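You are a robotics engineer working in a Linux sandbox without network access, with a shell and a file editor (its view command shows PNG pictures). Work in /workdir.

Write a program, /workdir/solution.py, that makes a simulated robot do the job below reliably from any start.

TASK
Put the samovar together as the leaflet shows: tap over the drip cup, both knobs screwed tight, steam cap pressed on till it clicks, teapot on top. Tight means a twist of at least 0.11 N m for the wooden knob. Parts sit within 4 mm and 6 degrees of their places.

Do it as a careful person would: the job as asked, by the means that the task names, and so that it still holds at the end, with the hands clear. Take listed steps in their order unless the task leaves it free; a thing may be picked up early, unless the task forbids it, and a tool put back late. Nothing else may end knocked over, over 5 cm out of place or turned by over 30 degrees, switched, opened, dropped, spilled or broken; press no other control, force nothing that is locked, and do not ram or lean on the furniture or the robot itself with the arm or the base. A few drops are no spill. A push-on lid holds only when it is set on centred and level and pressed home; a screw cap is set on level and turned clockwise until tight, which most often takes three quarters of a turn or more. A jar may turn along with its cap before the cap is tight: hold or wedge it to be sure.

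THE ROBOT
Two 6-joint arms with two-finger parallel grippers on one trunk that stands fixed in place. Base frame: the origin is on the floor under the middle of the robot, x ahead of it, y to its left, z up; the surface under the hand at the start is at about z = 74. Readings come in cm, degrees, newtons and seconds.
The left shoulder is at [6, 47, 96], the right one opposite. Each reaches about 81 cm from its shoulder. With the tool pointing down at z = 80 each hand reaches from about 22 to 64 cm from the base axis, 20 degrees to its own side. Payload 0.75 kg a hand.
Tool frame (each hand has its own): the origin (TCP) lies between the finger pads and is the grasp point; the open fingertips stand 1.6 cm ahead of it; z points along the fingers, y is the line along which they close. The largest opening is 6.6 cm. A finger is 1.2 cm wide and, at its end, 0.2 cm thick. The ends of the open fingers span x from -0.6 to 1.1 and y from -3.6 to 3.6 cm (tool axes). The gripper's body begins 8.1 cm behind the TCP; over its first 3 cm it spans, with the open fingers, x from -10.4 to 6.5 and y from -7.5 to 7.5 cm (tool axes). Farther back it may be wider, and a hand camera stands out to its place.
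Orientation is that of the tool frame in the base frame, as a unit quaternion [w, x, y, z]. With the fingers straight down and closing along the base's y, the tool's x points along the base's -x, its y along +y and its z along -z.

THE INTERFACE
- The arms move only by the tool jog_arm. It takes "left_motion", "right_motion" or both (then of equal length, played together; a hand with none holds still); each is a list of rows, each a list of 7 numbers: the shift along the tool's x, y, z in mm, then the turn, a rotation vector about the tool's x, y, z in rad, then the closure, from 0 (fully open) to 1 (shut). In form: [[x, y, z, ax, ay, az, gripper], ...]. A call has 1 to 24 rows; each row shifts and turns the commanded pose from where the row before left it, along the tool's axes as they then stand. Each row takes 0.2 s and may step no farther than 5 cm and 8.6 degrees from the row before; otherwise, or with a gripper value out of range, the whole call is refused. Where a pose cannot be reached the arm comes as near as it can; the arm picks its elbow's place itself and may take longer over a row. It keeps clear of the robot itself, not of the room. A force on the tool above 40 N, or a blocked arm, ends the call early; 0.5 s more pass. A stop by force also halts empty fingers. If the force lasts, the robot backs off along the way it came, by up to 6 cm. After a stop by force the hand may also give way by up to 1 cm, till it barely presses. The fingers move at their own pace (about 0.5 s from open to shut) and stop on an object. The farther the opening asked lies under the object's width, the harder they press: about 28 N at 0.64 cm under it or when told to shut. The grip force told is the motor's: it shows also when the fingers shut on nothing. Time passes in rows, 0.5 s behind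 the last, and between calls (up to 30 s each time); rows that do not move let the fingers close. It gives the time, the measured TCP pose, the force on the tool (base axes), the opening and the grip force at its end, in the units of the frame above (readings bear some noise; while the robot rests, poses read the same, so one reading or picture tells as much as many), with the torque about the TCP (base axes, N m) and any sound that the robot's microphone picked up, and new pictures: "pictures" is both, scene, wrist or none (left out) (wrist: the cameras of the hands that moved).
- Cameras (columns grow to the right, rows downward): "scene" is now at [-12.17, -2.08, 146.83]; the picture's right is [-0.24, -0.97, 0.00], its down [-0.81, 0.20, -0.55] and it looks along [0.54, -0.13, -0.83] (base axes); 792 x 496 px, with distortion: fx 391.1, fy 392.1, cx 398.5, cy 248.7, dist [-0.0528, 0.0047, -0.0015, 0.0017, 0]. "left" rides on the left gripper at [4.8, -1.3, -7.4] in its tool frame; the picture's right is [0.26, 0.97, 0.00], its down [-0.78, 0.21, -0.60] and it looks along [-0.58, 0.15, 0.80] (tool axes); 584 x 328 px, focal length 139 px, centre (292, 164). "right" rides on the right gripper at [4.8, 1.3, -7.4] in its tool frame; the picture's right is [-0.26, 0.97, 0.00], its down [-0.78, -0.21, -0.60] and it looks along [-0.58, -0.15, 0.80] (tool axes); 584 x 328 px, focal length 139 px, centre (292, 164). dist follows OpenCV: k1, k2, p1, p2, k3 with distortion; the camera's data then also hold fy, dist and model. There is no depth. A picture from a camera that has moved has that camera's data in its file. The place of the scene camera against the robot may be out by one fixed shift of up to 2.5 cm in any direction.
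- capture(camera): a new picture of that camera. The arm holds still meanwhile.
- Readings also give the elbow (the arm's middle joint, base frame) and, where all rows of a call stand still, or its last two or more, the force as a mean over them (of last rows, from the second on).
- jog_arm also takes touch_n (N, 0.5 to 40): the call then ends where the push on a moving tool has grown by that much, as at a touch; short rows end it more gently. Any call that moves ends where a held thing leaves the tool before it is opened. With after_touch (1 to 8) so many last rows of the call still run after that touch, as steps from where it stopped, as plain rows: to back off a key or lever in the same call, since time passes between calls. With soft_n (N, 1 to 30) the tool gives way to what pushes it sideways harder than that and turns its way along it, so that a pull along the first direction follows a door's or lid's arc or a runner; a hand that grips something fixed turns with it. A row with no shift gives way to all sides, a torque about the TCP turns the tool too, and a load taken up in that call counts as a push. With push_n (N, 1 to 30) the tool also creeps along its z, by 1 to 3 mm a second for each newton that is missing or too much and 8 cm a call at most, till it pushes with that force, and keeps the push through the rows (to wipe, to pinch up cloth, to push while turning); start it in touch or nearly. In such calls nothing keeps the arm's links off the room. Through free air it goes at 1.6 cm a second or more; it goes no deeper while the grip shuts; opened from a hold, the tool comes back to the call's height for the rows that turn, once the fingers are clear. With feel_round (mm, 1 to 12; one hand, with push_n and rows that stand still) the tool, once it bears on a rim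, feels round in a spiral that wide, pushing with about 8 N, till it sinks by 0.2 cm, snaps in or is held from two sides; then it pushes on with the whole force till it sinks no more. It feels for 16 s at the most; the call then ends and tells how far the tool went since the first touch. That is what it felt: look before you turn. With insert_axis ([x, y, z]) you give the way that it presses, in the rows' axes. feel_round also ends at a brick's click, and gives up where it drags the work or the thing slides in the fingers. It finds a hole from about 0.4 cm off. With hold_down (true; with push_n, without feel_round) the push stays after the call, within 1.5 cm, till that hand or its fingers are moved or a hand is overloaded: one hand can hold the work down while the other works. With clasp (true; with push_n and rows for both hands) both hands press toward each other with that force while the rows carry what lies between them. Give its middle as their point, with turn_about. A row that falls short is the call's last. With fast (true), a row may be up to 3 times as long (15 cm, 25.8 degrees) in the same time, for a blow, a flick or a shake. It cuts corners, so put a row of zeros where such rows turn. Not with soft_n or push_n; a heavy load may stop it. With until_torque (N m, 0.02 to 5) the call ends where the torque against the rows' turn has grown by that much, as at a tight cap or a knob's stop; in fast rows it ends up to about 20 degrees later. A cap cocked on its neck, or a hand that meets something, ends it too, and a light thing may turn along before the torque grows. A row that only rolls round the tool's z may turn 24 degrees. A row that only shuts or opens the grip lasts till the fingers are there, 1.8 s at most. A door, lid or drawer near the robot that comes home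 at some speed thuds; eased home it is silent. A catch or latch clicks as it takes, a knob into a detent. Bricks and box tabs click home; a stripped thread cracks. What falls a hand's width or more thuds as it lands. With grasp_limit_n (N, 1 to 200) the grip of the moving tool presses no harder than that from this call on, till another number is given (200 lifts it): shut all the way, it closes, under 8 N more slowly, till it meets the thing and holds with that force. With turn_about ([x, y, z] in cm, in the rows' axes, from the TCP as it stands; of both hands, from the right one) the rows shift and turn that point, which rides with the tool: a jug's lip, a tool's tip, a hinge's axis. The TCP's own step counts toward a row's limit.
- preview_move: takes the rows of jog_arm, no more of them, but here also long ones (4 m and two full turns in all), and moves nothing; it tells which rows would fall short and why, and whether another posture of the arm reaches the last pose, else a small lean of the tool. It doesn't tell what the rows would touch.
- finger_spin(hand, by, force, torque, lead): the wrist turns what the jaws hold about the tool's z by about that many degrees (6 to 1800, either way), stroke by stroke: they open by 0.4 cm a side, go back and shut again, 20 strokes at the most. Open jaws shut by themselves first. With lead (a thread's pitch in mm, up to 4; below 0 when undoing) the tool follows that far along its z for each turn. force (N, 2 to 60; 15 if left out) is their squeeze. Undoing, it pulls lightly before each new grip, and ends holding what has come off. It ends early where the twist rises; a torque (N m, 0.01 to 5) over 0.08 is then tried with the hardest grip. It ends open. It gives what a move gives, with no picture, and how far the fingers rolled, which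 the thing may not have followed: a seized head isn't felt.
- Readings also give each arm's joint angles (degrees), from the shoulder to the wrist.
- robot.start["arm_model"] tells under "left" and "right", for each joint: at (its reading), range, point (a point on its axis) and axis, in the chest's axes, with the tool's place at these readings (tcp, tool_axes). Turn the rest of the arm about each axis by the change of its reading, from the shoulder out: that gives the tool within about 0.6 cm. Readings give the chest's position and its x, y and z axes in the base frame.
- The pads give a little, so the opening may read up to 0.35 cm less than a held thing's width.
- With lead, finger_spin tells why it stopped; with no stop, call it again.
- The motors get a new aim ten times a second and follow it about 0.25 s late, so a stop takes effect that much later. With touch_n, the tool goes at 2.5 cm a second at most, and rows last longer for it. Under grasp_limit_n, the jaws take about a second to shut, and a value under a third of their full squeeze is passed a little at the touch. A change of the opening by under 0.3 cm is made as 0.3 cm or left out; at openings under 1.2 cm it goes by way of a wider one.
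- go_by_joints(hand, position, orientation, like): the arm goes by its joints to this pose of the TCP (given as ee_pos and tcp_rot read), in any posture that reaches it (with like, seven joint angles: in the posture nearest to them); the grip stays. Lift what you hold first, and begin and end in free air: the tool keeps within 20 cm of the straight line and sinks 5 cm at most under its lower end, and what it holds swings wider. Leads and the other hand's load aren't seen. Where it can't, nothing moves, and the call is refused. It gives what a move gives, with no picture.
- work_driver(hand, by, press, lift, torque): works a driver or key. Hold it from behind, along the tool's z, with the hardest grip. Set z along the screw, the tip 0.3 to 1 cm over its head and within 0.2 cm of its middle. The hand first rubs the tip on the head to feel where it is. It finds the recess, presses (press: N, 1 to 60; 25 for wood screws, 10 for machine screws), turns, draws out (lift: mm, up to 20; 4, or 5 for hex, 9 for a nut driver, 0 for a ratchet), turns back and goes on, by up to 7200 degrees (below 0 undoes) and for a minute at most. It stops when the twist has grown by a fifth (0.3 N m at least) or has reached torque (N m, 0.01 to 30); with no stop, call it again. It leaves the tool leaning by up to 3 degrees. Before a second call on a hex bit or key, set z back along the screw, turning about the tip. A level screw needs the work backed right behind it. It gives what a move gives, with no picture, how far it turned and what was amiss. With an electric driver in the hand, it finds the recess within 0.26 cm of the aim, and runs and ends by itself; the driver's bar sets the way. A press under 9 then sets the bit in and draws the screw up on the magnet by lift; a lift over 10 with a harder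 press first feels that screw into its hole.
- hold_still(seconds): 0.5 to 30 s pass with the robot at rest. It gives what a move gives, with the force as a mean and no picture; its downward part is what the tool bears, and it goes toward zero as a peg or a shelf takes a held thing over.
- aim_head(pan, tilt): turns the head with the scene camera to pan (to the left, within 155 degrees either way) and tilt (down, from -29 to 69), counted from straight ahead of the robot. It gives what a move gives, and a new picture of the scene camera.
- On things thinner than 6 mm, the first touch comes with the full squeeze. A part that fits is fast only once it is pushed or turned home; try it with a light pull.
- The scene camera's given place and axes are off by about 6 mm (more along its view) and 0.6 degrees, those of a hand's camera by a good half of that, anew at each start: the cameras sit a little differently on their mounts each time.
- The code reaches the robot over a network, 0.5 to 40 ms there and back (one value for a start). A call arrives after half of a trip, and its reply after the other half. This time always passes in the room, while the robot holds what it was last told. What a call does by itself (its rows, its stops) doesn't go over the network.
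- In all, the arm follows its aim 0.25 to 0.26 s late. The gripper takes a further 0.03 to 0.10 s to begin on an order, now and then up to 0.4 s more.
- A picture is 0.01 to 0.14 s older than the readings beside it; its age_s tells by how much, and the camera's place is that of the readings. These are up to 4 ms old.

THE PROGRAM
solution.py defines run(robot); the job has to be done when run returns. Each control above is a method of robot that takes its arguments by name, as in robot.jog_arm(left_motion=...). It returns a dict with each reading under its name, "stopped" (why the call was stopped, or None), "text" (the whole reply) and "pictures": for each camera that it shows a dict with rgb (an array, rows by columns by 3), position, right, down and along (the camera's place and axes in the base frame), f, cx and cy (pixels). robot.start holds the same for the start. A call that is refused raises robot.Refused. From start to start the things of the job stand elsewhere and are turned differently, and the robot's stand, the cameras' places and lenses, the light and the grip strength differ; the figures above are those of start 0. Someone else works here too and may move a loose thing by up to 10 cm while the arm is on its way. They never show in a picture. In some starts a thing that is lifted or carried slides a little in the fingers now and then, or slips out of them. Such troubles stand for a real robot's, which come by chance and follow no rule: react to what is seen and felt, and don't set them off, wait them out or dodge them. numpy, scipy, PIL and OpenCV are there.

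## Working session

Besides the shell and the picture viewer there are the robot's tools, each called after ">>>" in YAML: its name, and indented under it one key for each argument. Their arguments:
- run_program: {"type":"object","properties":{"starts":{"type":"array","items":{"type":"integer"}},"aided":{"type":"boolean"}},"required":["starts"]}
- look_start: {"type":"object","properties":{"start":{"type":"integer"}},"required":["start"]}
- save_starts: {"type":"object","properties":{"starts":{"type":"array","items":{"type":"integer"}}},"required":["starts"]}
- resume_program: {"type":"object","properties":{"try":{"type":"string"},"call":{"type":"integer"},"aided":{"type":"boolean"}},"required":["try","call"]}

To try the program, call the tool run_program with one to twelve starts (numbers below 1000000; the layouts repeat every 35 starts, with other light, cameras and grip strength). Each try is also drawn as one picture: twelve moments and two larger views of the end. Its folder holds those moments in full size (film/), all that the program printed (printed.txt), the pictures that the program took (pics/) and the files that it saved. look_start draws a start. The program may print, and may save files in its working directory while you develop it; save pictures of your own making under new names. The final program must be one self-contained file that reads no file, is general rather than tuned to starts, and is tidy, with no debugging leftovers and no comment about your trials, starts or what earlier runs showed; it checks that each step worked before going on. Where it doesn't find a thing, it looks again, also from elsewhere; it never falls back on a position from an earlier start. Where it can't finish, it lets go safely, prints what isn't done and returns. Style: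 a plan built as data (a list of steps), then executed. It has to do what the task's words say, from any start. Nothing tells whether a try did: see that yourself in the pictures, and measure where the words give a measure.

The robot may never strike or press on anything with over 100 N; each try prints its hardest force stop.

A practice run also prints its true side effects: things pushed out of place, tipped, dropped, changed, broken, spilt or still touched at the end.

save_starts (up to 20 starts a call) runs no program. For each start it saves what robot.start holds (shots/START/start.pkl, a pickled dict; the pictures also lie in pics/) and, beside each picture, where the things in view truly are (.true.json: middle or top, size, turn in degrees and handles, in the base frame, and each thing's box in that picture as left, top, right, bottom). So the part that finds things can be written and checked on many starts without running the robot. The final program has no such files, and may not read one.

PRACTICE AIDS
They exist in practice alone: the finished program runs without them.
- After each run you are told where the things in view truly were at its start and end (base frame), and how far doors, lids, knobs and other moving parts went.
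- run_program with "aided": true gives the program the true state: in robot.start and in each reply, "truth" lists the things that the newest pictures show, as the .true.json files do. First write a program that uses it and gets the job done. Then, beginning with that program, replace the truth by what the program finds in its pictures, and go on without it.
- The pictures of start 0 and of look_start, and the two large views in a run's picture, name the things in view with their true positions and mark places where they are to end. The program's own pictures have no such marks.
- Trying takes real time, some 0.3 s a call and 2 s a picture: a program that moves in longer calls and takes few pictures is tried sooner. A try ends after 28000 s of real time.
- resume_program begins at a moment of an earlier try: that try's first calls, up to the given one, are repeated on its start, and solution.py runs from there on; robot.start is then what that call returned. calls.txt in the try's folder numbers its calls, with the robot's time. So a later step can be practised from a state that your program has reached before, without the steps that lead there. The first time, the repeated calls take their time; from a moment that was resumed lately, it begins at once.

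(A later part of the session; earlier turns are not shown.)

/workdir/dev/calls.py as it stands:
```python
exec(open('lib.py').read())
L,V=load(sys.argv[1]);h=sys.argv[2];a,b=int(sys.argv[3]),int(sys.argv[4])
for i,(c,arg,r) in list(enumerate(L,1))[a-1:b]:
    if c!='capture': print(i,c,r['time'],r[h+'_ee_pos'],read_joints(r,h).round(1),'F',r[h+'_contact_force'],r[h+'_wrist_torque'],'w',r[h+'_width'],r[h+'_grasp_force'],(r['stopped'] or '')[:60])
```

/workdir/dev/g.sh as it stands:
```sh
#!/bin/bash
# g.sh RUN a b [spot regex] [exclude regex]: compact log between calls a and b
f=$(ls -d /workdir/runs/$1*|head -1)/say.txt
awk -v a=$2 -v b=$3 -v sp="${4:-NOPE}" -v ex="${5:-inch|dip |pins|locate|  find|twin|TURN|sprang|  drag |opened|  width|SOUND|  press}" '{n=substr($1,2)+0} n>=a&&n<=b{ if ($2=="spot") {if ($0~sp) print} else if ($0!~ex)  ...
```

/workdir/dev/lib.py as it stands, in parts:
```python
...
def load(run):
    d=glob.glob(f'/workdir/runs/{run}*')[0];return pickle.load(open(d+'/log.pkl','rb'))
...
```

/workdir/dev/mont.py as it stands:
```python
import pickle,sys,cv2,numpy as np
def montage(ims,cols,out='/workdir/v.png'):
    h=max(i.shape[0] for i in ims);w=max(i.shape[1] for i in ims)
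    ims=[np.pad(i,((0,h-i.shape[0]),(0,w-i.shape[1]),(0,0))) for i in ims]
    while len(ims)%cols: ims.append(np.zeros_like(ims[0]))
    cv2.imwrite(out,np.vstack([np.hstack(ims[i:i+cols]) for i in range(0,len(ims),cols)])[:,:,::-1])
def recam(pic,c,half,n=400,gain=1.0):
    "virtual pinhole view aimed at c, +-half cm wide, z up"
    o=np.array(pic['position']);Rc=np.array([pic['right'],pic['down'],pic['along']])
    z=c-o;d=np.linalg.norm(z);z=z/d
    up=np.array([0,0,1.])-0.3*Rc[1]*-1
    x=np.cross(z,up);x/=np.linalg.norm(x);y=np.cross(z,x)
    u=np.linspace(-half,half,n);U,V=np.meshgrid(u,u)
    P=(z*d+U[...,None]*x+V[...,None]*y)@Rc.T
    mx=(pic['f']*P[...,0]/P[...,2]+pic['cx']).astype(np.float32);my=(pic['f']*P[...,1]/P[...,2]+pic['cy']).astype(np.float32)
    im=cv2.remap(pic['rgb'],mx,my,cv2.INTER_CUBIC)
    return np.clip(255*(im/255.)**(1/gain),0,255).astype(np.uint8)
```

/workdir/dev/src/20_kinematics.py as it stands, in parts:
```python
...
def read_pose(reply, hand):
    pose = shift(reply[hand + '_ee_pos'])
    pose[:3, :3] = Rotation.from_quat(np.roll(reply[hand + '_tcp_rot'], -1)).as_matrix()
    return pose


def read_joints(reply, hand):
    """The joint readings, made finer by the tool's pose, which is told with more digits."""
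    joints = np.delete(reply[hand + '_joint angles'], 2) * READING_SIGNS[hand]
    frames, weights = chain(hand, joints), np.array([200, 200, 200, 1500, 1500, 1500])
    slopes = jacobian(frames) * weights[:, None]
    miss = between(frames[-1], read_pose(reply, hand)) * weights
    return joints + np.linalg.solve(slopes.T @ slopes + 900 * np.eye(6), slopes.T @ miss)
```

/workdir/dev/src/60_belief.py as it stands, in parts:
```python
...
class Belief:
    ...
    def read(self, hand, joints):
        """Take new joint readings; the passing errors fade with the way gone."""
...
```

```bash
cd /workdir/dev; python3 calls.py 034_start157 left 104 116; echo; python3 calls.py 034_start160 right 793 802; echo; python3 calls.py 034_start169 left 260 269; echo; python3 calls.py 034_start163 right 466 480;  echo; python3 calls.py 034_start162 right 316 327
```

```text
104 jog_arm 196.8 [35.96, 11.53, 81.84] [-34.4  37.6  90.8 -42.7  65.3 -51.8] F [-2.0, 1.4, 1.7] [0.05, -0.08, 0.04] w 4.43 0.1 
106 jog_arm 198.5 [36.03, 11.52, 78.99] [-34.4  41.3  90.4 -43.6  63.1 -49.9] F [-2.8, 1.8, 1.7] [0.01, 0.06, -0.07] w 4.43 0.1 
108 jog_arm 200.2 [36.12, 11.48, 76.14] [-34.4  45.2  89.5 -44.7  61.  -47.5] F [-2.1, 0.6, 1.4] [0.03, 0.07, -0.05] w 4.43 0.0 
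109 jog_arm 201.5 [36.11, 11.48, 76.15] [-34.4  45.2  89.5 -44.7  61.  -47.6] F [-1.4, -0.4, 0.1] [-0.01, -0.06, 0.05] w 4.43 0.1 
110 jog_arm 202.8 [36.08, 11.49, 76.16] [-34.4  45.2  89.5 -44.7  61.1 -47.6] F [-1.1, 0.7, -0.1] [0.0, -0.04, 0.04] w 2.33 32.1 
111 jog_arm 203.9 [36.08, 11.49, 76.16] [-34.4  45.2  89.5 -44.7  61.1 -47.6] F [-1.5, 1.3, 0.1] [-0.01, -0.07, 0.07] w 2.33 31.8 
112 jog_arm 205.4 [36.26, 11.43, 79.21] [-34.4  41.4  89.6 -43.2  63.7 -50.5] F [2.0, -1.2, -2.5] [-0.02, -0.07, 0.04] w 2.33 32.1 
114 jog_arm 209.3 [33.39, 19.22, 87.58] [-45.5  28.6  87.9   0.2  85.4 -83. ] F [-0.2, 0.1, -1.8] [-0.06, -0.07, -0.01] w 2.33 32.0 
115 jog_arm 212.5 [35.92, 25.14, 103.6] [ -56.2   16.3   86.6   41.4  106.  -114.1] F [0.0, 0.4, -2.2] [-0.08, 0.02, -0.05] w 0.0 22.7 stopped in row 14 (left hand): the held thing left the tool;
116 jog_arm 213.8 [35.94, 25.15, 103.61] [ -56.2   16.4   86.6   41.5  106.  -114. ] F [-0.5, -0.1, -0.1] [-0.04, -0.01, 0.0] w 1.5 0.0 

793 jog_arm 1201.3 [45.79, -41.87, 84.39] [ 20.5  27.8  99.3 -29.3  69.  124.2] F [-0.4, -0.5, 0.3] [0.03, -0.04, 0.01] w 6.55 0.0 
794 jog_arm 1202.5 [45.75, -41.92, 82.84] [ 20.5  29.5  99.9 -29.8  67.  125.4] F [1.3, 1.3, 0.9] [-0.03, 0.1, -0.04] w 6.55 0.1 
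795 jog_arm 1203.8 [45.78, -41.91, 82.86] [ 20.4  29.5  99.8 -29.7  67.1 125. ] F [-2.7, -1.1, -1.3] [0.03, -0.1, 0.08] w 6.55 0.0 
796 jog_arm 1205.1 [45.78, -41.91, 82.86] [ 20.4  29.5  99.8 -29.7  67.1 125. ] F [-0.6, -1.3, -0.1] [-0.1, 0.03, -0.03] w 5.47 33.4 
797 jog_arm 1206.3 [45.78, -41.9, 82.86] [ 20.4  29.5  99.8 -29.7  67.1 125. ] F [-1.7, -1.0, -0.1] [0.0, -0.06, 0.01] w 5.47 33.3 
798 jog_arm 1207.8 [45.96, -41.83, 85.91] [ 20.3  26.2  98.3 -28.5  71.  122.4] F [-0.4, 0.2, -3.3] [0.02, -0.08, 0.04] w 5.47 32.8 
800 jog_arm 1209.6 [46.18, -41.83, 92.19] [ 20.2  20.6  93.8 -27.3  79.7 117.5] F [0.1, 0.0, -1.5] [0.03, -0.08, 0.04] w 0.0 26.0 stopped in row 5 (right hand): the held thing left the tool;
801 jog_arm 1210.7 [46.22, -41.84, 92.25] [ 20.1  20.6  93.7 -27.3  79.7 117.5] F [0.1, -0.8, 0.7] [0.02, 0.0, 0.03] w 1.51 0.1 
802 jog_arm 1213.0 [46.36, -41.74, 98.85] [ 20.1  16.1  87.  -26.6  88.6 112.4] F [0.3, 0.0, -1.7] [0.0, -0.1, 0.03] w 1.51 0.0 

261 jog_arm 450.9 [57.7, 24.24, 90.43] [ -19.6   25.2   94.5  -29.4   24.8 -135. ] F [0.1, -0.1, 2.1] [0.01, 0.06, -0.07] w 6.58 0.1 
262 jog_arm 452.2 [57.7, 24.27, 90.41] [ -19.6   25.2   94.5  -29.1   24.8 -135.2] F [0.9, 0.3, -1.1] [-0.05, -0.05, 0.08] w 6.58 0.0 
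263 jog_arm 453.5 [57.73, 24.34, 90.44] [ -19.5   25.2   94.5  -29.1   24.9 -135.5] F [0.1, 0.2, 2.5] [-0.17, 0.02, -0.07] w 4.82 22.7 
264 jog_arm 454.8 [57.74, 24.2, 90.53] [ -19.6   25.2   94.4  -29.4   24.9 -135.1] F [2.5, -1.5, -6.5] [0.0, 0.17, -0.06] w 4.82 22.6 
265 jog_arm 456.4 [57.67, 24.25, 93.57] [ -19.6   22.3   92.6  -25.1   28.9 -140.1] F [0.9, 0.0, -9.2] [-0.05, -0.03, 0.04] w 4.82 22.7 
267 jog_arm 459.4 [51.87, 16.28, 97.73] [ -27.5   18.5   89.9  -29.1   39.1 -129.7] F [0.4, -0.4, -0.9] [0.01, -0.09, 0.01] w 0.0 13.1 stopped in row 10 (left hand): the held thing left the tool;
268 jog_arm 460.7 [51.84, 16.32, 97.69] [ -27.4   18.5   89.9  -28.9   39.2 -129.7] F [-0.8, 0.6, -1.3] [-0.07, -0.04, 0.05] w 1.51 0.0 
269 jog_arm 463.0 [52.0, 16.42, 104.86] [ -27.4   14.9   81.9  -23.7   48.  -136.6] F [1.3, -1.4, -0.7] [-0.07, -0.08, 0.06] w 1.51 0.0 

466 jog_arm 753.5 [37.44, -4.82, 96.12] [ 54.   35.2  56.8  -1.8  86.7 170.3] F [1.6, 2.4, -0.1] [-0.05, 0.04, 0.03] w 2.29 26.0 
467 jog_arm 755.0 [37.45, -4.84, 96.09] [ 54.   35.1  56.9  -1.9  86.6 170.3] F [-1.5, -2.7, -1.3] [0.08, -0.02, -0.01] w 3.28 0.1 
468 jog_arm 756.0 [37.5, -4.78, 95.96] [ 54.   35.1  57.1  -1.9  86.1 170.3] F [1.5, 2.3, 1.3] [-0.02, 0.07, -0.05] w 3.28 0.0 
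469 jog_arm 756.9 [37.45, -4.87, 95.48] [ 54.   35.1  58.   -1.9  85.4 170.3] F [1.8, 2.4, 1.1] [-0.07, 0.09, 0.01] w 3.28 0.1 
470 jog_arm 757.9 [37.48, -4.85, 95.73] [ 54.   35.1  57.6  -1.9  85.8 170.3] F [-2.0, -2.4, -1.2] [0.07, -0.03, -0.03] w 3.28 0.0 
471 jog_arm 761.4 [37.57, -4.74, 96.04] [  54.    35.1   57.    -1.9   86.1 -169.3] F [1.5, 2.8, 0.9] [-0.01, 0.06, -0.02] w 3.28 0.0 
472 jog_arm 762.2 [37.61, -4.7, 96.04] [  54.    35.1   57.    -1.9   85.9 -169.4] F [1.6, 1.5, 0.8] [-0.04, 0.05, 0.0] w 3.28 0.1 
473 jog_arm 763.5 [37.67, -4.75, 96.03] [  53.9   35.1   57.    -2.    85.9 -169.6] F [0.1, 0.0, -1.1] [0.05, 0.08, -0.02] w 2.29 26.3 
474 jog_arm 765.9 [37.7, -4.87, 96.43] [53.8 34.7 57.  -2.  86.1 44.8] F [-1.0, -1.7, -0.3] [-0.03, 0.01, 0.01] w 0.0 20.4 stopped in row 10 (right hand): the held thing left the tool
475 jog_arm 767.3 [37.72, -4.87, 96.37] [53.8 34.8 57.  -2.  86.1 44.9] F [1.2, 1.4, 0.3] [0.04, 0.06, 0.01] w 1.5 0.0 
476 jog_arm 769.6 [37.8, -4.88, 103.34] [53.7 35.2 42.9 -2.  98.3 44.5] F [-3.6, -4.5, -2.0] [0.09, -0.05, -0.05] w 1.5 0.1 
477 jog_arm 771.1 [37.79, -4.87, 103.34] [53.7 35.3 42.8 -1.9 98.4 44.5] F [-2.7, -3.9, -1.7] [0.04, -0.07, -0.01] w 4.4 0.0 
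478 go_by_joints 771.9 [37.86, -4.83, 102.63] [53.7 36.  42.8 -2.  98.4 44.5] F [0.2, 0.2, 0.4] [-0.07, 0.02, -0.01] w 4.4 0.0 
479 jog_arm 777.0 [36.94, -5.03, 101.66] [ 54.   35.2  46.   -1.1  97.8 132.1] F [3.9, 4.7, 1.7] [-0.07, 0.04, 0.01] w 4.4 0.1 

316 jog_arm 509.2 [37.41, 1.28, 96.18] [58.7 34.2 60.2 -5.4 68.6 19.1] F [0.4, -0.1, -0.2] [-0.08, 0.04, 0.03] w 5.81 32.8 
317 jog_arm 510.1 [37.42, 1.25, 95.48] [58.7 34.2 61.5 -5.5 67.1 19.6] F [1.2, 1.7, -0.9] [-0.04, 0.08, -0.02] w 5.81 33.1 
318 jog_arm 511.0 [37.37, 1.21, 94.88] [58.7 34.2 62.8 -5.5 65.8 19.6] F [1.7, 2.5, -1.1] [-0.06, 0.05, -0.02] w 5.81 33.0 
320 jog_arm 512.6 [37.39, 1.17, 94.63] [58.7 34.3 63.  -5.6 65.6 19.6] F [1.0, 0.5, 0.0] [0.0, 0.06, 0.0] w 5.81 33.0 
321 jog_arm 513.9 [37.39, 1.18, 94.62] [58.7 34.3 63.  -5.5 65.6 19.7] F [0.5, 2.2, 0.6] [0.12, -0.1, -0.01] w 5.81 33.2 
322 jog_arm 515.2 [37.36, 1.17, 94.58] [58.6 34.3 63.1 -5.4 65.6 19.6] F [0.7, 2.9, 0.8] [0.02, -0.02, 0.01] w 6.6 0.1 
323 jog_arm 518.0 [37.21, 1.04, 98.61] [58.7 33.9 55.9 -5.  74.  19.1] F [-2.4, -4.3, -1.1] [0.02, -0.03, 0.03] w 6.6 0.1 
325 jog_arm 520.4 [37.22, 1.02, 98.61] [58.6 33.9 55.8 -4.9 74.1 18.8] F [-1.5, -2.2, -0.3] [0.16, 0.18, 0.06] w 4.82 19.9 
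326 jog_arm 522.5 [34.98, -2.15, 101.73] [59.  25.1 64.4 -5.1 75.2 18.9] F [-0.1, -0.3, 0.7] [-0.01, 0.02, 0.02] w 4.51 0.1 stopped in row 5 (right hand): the held thing left the tool;
327 jog_arm 524.8 [34.87, -2.04, 108.67] [59.  26.4 49.1 -4.5 87.9 17.7] F [-2.5, -5.2, -2.4] [0.05, -0.06, -0.02] w 4.51 0.0 
```

```bash
cd /workdir/dev; cat > sx.py <<'E'
exec(open('lib.py').read())
L,V=load(sys.argv[1]);h=sys.argv[2];a,b=int(sys.argv[3]),int(sys.argv[4]);p0=None
for i,(c,arg,r) in list(enumerate(L,1))[a-1:b]:
    if c=='capture': continue
    P=read_pose(r,h);k=min((t for t in r['truth'] if 'knob' in t['name']),key=lambda t:norm(np.array(t['centre'])-P[:3,3]));l=[t for t in r['truth'] if t['name']=='ring lid'][0]
    d=np.array(k['centre'])-P[:3,3]
    if p0 is None: p0=d
    print(i,f"j6 {read_joints(r,h)[5]:.0f} w {r[h+'_width']}",P[:3,3],'knob',k['centre'],'lid',l['yaw'],l['tilt'],'e(tool)',(d-p0)@P[:3,:3])
E
./g.sh 034_start163 380 476 NOPE "inch|dip |turn |locate|find|twin|opened|width" | cut -c1-150; python3 sx.py 034_start163 right 419 474
```

```text
[380] placed ring lid [-0.02 0.22 0.03 0.48 -0.53 0.16] T c [37.1, 0.9, 93.5] tilt 0 yaw -91.0 be [0.55 -0.04 0.02]
[380] yaw doubt ring lid 0.5232993504684185
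[380] misfit ring lid [-0.22 -0.03 0.03 0.52 0.5 0.16] T c [37.1, 0.9, 93.5] tilt 0 yaw -91.0 be [0.55 -0.04 0.02]
[380] yaw doubt urn 0.3550048613010971
[380] misfit urn [0.03 0.03 0.04 0.01 -0.4 -0.09] T c [33.5, 0.9, 88.3] tilt 0 yaw -91.0 be [0.39 -0.24 -0.01]
[380] yaw doubt tap key 1.339556909279008
[380] misfit tap key [-0.01 0.01 0.01 -0.04 -0.01 -178.05] T c [25.0, 1.0, 86.7] tilt 0 yaw 90.0 be [0.44 0.02 -0.04]
[380] yaw doubt ring lid 0.5224536019788767
[380] misfit ring lid [-0.19 -0.03 0.01 0.43 0.42 0.13] T c [37.1, 0.9, 93.5] tilt 0 yaw -91.0 be [0.54 -0.08 -0.01]
[380] STEP first knob t 631.9
[380] LEG first knob right cost 0.5 True [30. -22. 74.] -> [37. -5. 93.] yaw 28 lean 1 tilt 1
[389] pick first knob right miss [0.01 0.05 -0.04 0. -0. 0.] [46.79 23.09 120.68 -1.42 36.15 73.43] T c [30.2, -21.6, 75.8] tilt 0 yaw 96.0 be [0.19 -
[394] in hand [-0.01 0.01 0.06 -0.33 -0.13 -0.04] T c [30.3, -21.5, 78.8] tilt 1 yaw 96.0 be [0.25 -0.03 -0.07]
[403] settled [-0.55 0.1 0.74 0.6 -0.53 0.15] T c [36.5, -5.2, 95.9] tilt 1 yaw -151.0 be [0.32 -0.15 0.03]
[409] poke [-0.6 0.02] [-0.45 0.19 0.19 -0.04 -0.07 0.1] T c [36.5, -5.1, 95.4] tilt 1 yaw -151.0 be [0.42 -0.16 -0.02]
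[411] hooked? 0.033918071775705536 1.242936917550736 T c [37.1, 0.9, 93.5] tilt 0 yaw -91.0 be [0.47 -0.15 -0.]
[416] settled [-0. 0.04 0.68 0.28 -0.27 -0.01] T c [37.0, -5.3, 95.8] tilt 1 yaw -151.0 be [0.36 -0.12 0.08]
[423] poke [0. 0.] [0.09 0.07 0.04 -0.22 0.03 -0.07] T c [37.1, -5.2, 95.2] tilt 0 yaw -151.0 be [0.35 -0.18 0.04]
[423] sunk 0.16
[425] TURN 203 0.04 0.000 [1.6, 1.7, 2.5] [0.09 0.11 3.75]
[427] sprang [-0.08 -0.01 0.27]
[433] TURN 543 0.01 0.000 [0.7, 1.0, 0.4] [0.16 0.09 3.7]
[435] sprang [0.01 -0.02 0.36]
[445] TURN 883 -0.01 0.003 [0.2, -0.5, -0.1] [0.3 0.11 3.49]
[447] sprang [-0.09 0.08 0.26]
[456] TURN 1223 0.02 -0.008 [-1.3, -0.9, -0.4] [0.39 0.25 3.47]
[458] sprang [0.03 0.05 0.29]
[465] TURN 1563 0.01 -0.003 [-2.6, -2.5, -0.3] [0.36 0.26 3.58]
[467] sprang [0.01 -0.02 0.45]
[474] STOPPED jog_arm stopped in row 10 (right hand): the held thing left the tool; the commanded pose is now the measured one
[474] TROUBLE the right arm was stopped: stopped in row 10 (right hand): the held thing left the tool; the commanded pose is now the measured one
[476] STEP first knob t 769.6
419 j6 -33 w 2.33 [37.07 -5.01 96.37] knob [37.1, -5.2, 95.2] lid -91.0 0 e(tool) [0. 0. 0.]
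420 j6 -33 w 2.33 [37.08 -5.01 96.37] knob [37.1, -5.2, 95.2] lid -91.0 0 e(tool) [ 0.    0.01 -0.  ]
421 j6 -33 w 2.33 [37.09 -5.01 96.36] knob [37.1, -5.2, 95.2] lid -91.0 0 e(tool) [ 0.    0.02 -0.01]
422 j6 -33 w 2.33 [37.09 -5.01 96.36] knob [37.1, -5.2, 95.2] lid -91.0 0 e(tool) [ 0.    0.02 -0.01]
423 j6 -33 w 2.33 [37.1  -5.   96.36] knob [37.1, -5.2, 95.2] lid -91.0 0 e(tool) [ 0.01  0.03 -0.01]
424 j6 -33 w 2.33 [37.07 -5.04 96.41] knob [37.1, -5.3, 95.3] lid -91.0 0 e(tool) [ 0.07 -0.01 -0.06]
425 j6 169 w 2.33 [37.14 -5.   96.31] knob [37.2, -5.2, 95.2] lid -91.0 0 e(tool) [ 0.    0.03 -0.06]
426 j6 170 w 2.33 [37.14 -5.   96.31] knob [37.2, -5.2, 95.2] lid -91.0 0 e(tool) [ 0.    0.03 -0.06]
427 j6 170 w 3.34 [37.06 -5.02 96.27] knob [37.2, -5.2, 95.2] lid -91.0 0 e(tool) [ 0.06  0.1  -0.1 ]
428 j6 170 w 3.34 [37.01 -5.08 95.58] knob [37.2, -5.2, 95.2] lid -91.0 0 e(tool) [ 0.12  0.14 -0.79]
429 j6 170 w 3.34 [37.07 -5.08 96.05] knob [37.2, -5.2, 95.2] lid -91.0 0 e(tool) [ 0.1   0.07 -0.32]
430 j6 -169 w 3.34 [37.27 -4.98 96.29] knob [37.2, -5.2, 95.2] lid -91.0 0 e(tool) [-0.09 -0.04 -0.08]
431 j6 -169 w 3.34 [37.26 -4.99 96.29] knob [37.2, -5.2, 95.2] lid -91.0 0 e(tool) [-0.08 -0.04 -0.08]
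432 j6 -170 w 2.33 [37.22 -5.03 96.33] knob [37.2, -5.3, 95.2] lid -91.0 0 e(tool) [-0.09  0.02 -0.04]
433 j6 170 w 2.33 [37.22 -5.04 96.27] knob [37.2, -5.3, 95.1] lid -91.0 1 e(tool) [-0.08 -0.01 -0.  ]
434 j6 170 w 2.33 [37.23 -5.03 96.27] knob [37.2, -5.3, 95.1] lid -91.0 1 e(tool) [-0.1  -0.02 -0.  ]
435 j6 170 w 3.32 [37.24 -5.05 96.27] knob [37.2, -5.3, 95.1] lid -91.0 0 e(tool) [-0.08 -0.04 -0.  ]
436 j6 170 w 3.32 [37.27 -5.02 96.12] knob [37.2, -5.3, 95.1] lid -91.0 0 e(tool) [-0.12 -0.05 -0.15]
437 j6 170 w 3.32 [37.18 -5.13 95.7 ] knob [37.2, -5.3, 95.1] lid -91.0 0 e(tool) [ 0.01  0.   -0.57]
438 j6 170 w 3.32 [37.22 -5.07 96.08] knob [37.2, -5.3, 95.1] lid -91.0 0 e(tool) [-0.06 -0.02 -0.19]
439 j6 170 w 3.32 [37.32 -4.93 96.05] knob [37.2, -5.3, 95.1] lid -91.0 0 e(tool) [-0.23 -0.05 -0.22]
440 j6 170 w 3.32 [37.32 -4.94 95.84] knob [37.2, -5.3, 95.1] lid -91.0 0 e(tool) [-0.22 -0.05 -0.43]
441 j6 170 w 3.32 [37.3  -5.03 95.88] knob [37.2, -5.3, 95.1] lid -91.0 0 e(tool) [-0.13 -0.07 -0.39]
442 j6 -169 w 3.32 [37.31 -4.91 96.18] knob [37.2, -5.3, 95.1] lid -91.0 0 e(tool) [-0.24  0.05 -0.09]
443 j6 -170 w 3.32 [37.31 -4.91 96.18] knob [37.2, -5.3, 95.1] lid -91.0 0 e(tool) [-0.24  0.05 -0.09]
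444 j6 -170 w 2.33 [37.32 -4.91 96.18] knob [37.2, -5.3, 95.1] lid -92.0 0 e(tool) [-0.24  0.04 -0.09]
445 j6 170 w 2.33 [37.36 -5.02 96.06] knob [37.3, -5.4, 95.0] lid -91.0 0 e(tool) [-0.21  0.   -0.11]
446 j6 170 w 2.33 [37.39 -4.98 96.05] knob [37.3, -5.4, 95.0] lid -91.0 0 e(tool) [-0.26 -0.   -0.12]
447 j6 170 w 3.34 [37.3  -4.91 96.08] knob [37.3, -5.4, 95.0] lid -91.0 0 e(tool) [-0.28  0.11 -0.09]
448 j6 170 w 3.34 [37.26 -4.97 95.71] knob [37.3, -5.4, 95.0] lid -91.0 0 e(tool) [-0.21  0.13 -0.46]
449 j6 170 w 3.34 [37.5  -5.   96.08] knob [37.3, -5.4, 95.0] lid -91.0 0 e(tool) [-0.29 -0.11 -0.1 ]
450 j6 170 w 3.34 [37.34 -5.13 95.5 ] knob [37.3, -5.4, 95.0] lid -91.0 0 e(tool) [-0.1  -0.   -0.67]
451 j6 170 w 3.34 [37.29 -5.11 95.48] knob [37.3, -5.4, 95.0] lid -91.0 0 e(tool) [-0.1   0.05 -0.69]
452 j6 170 w 3.34 [37.43 -4.91 95.84] knob [37.3, -5.4, 95.0] lid -91.0 0 e(tool) [-0.34 -0.   -0.33]
453 j6 -169 w 3.34 [37.45 -4.89 95.98] knob [37.3, -5.4, 95.0] lid -91.0 0 e(tool) [-0.35  0.12 -0.2 ]
454 j6 -169 w 3.34 [37.45 -4.89 95.98] knob [37.3, -5.4, 95.0] lid -91.0 0 e(tool) [-0.35  0.11 -0.19]
455 j6 -169 w 2.31 [37.43 -4.93 95.98] knob [37.2, -5.3, 95.0] lid -91.0 0 e(tool) [-0.31 -0.04 -0.2 ]
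456 j6 170 w 2.31 [37.45 -4.87 96.04] knob [37.3, -5.4, 95.0] lid -91.0 1 e(tool) [-0.38 -0.01 -0.13]
457 j6 170 w 2.31 [37.42 -4.84 96.04] knob [37.3, -5.4, 95.0] lid -91.0 1 e(tool) [-0.4   0.03 -0.13]
458 j6 170 w 3.3 [37.45 -4.79 96.02] knob [37.3, -5.4, 94.9] lid -91.0 0 e(tool) [-0.46  0.03 -0.06]
459 j6 171 w 3.3 [37.48 -4.79 96.02] knob [37.3, -5.4, 94.9] lid -91.0 0 e(tool) [-0.47  0.   -0.06]
460 j6 171 w 3.3 [37.45 -4.89 95.55] knob [37.3, -5.4, 94.9] lid -91.0 0 e(tool) [-0.36 -0.   -0.53]
461 j6 171 w 3.3 [37.44 -4.87 95.8 ] knob [37.3, -5.4, 94.9] lid -91.0 0 e(tool) [-0.38  0.01 -0.27]
462 j6 -169 w 3.3 [37.44 -4.79 95.94] knob [37.4, -5.4, 94.9] lid -91.0 0 e(tool) [-0.34  0.26 -0.13]
463 j6 -169 w 3.3 [37.49 -4.74 96.03] knob [37.4, -5.4, 94.9] lid -91.0 0 e(tool) [-0.41  0.26 -0.05]
464 j6 -169 w 2.31 [37.54 -4.83 96.04] knob [37.3, -5.3, 94.9] lid -91.0 0 e(tool) [-0.39  0.02 -0.04]
465 j6 170 w 2.29 [37.41 -4.87 96.15] knob [37.3, -5.5, 95.0] lid -92.0 1 e(tool) [-0.46  0.06 -0.02]
466 j6 170 w 2.29 [37.44 -4.82 96.12] knob [37.3, -5.4, 95.0] lid -92.0 1 e(tool) [-0.42  0.02 -0.06]
467 j6 170 w 3.28 [37.45 -4.84 96.09] knob [37.3, -5.4, 94.8] lid -92.0 0 e(tool) [-0.41 -0.    0.11]
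468 j6 170 w 3.28 [37.5  -4.78 95.96] knob [37.3, -5.4, 94.8] lid -92.0 0 e(tool) [-0.49 -0.02 -0.02]
469 j6 170 w 3.28 [37.45 -4.87 95.48] knob [37.3, -5.4, 94.8] lid -92.0 0 e(tool) [-0.38  0.01 -0.5 ]
470 j6 170 w 3.28 [37.48 -4.85 95.73] knob [37.3, -5.4, 94.8] lid -92.0 0 e(tool) [-0.41 -0.02 -0.25]
471 j6 -169 w 3.28 [37.57 -4.74 96.04] knob [37.6, -5.4, 94.8] lid -89.0 0 e(tool) [-0.32  0.34  0.07]
472 j6 -169 w 3.28 [37.61 -4.7  96.04] knob [37.6, -5.4, 94.8] lid -89.0 0 e(tool) [-0.38  0.34  0.07]
473 j6 -170 w 2.29 [37.67 -4.75 96.03] knob [37.4, -5.3, 94.8] lid -90.0 0 e(tool) [-0.47  0.05  0.04]
474 j6 45 w 0.0 [37.7  -4.87 96.43] knob [40.7, -4.3, 94.7] lid -58.0 0 e(tool) [-3.02  0.28  0.72]
```

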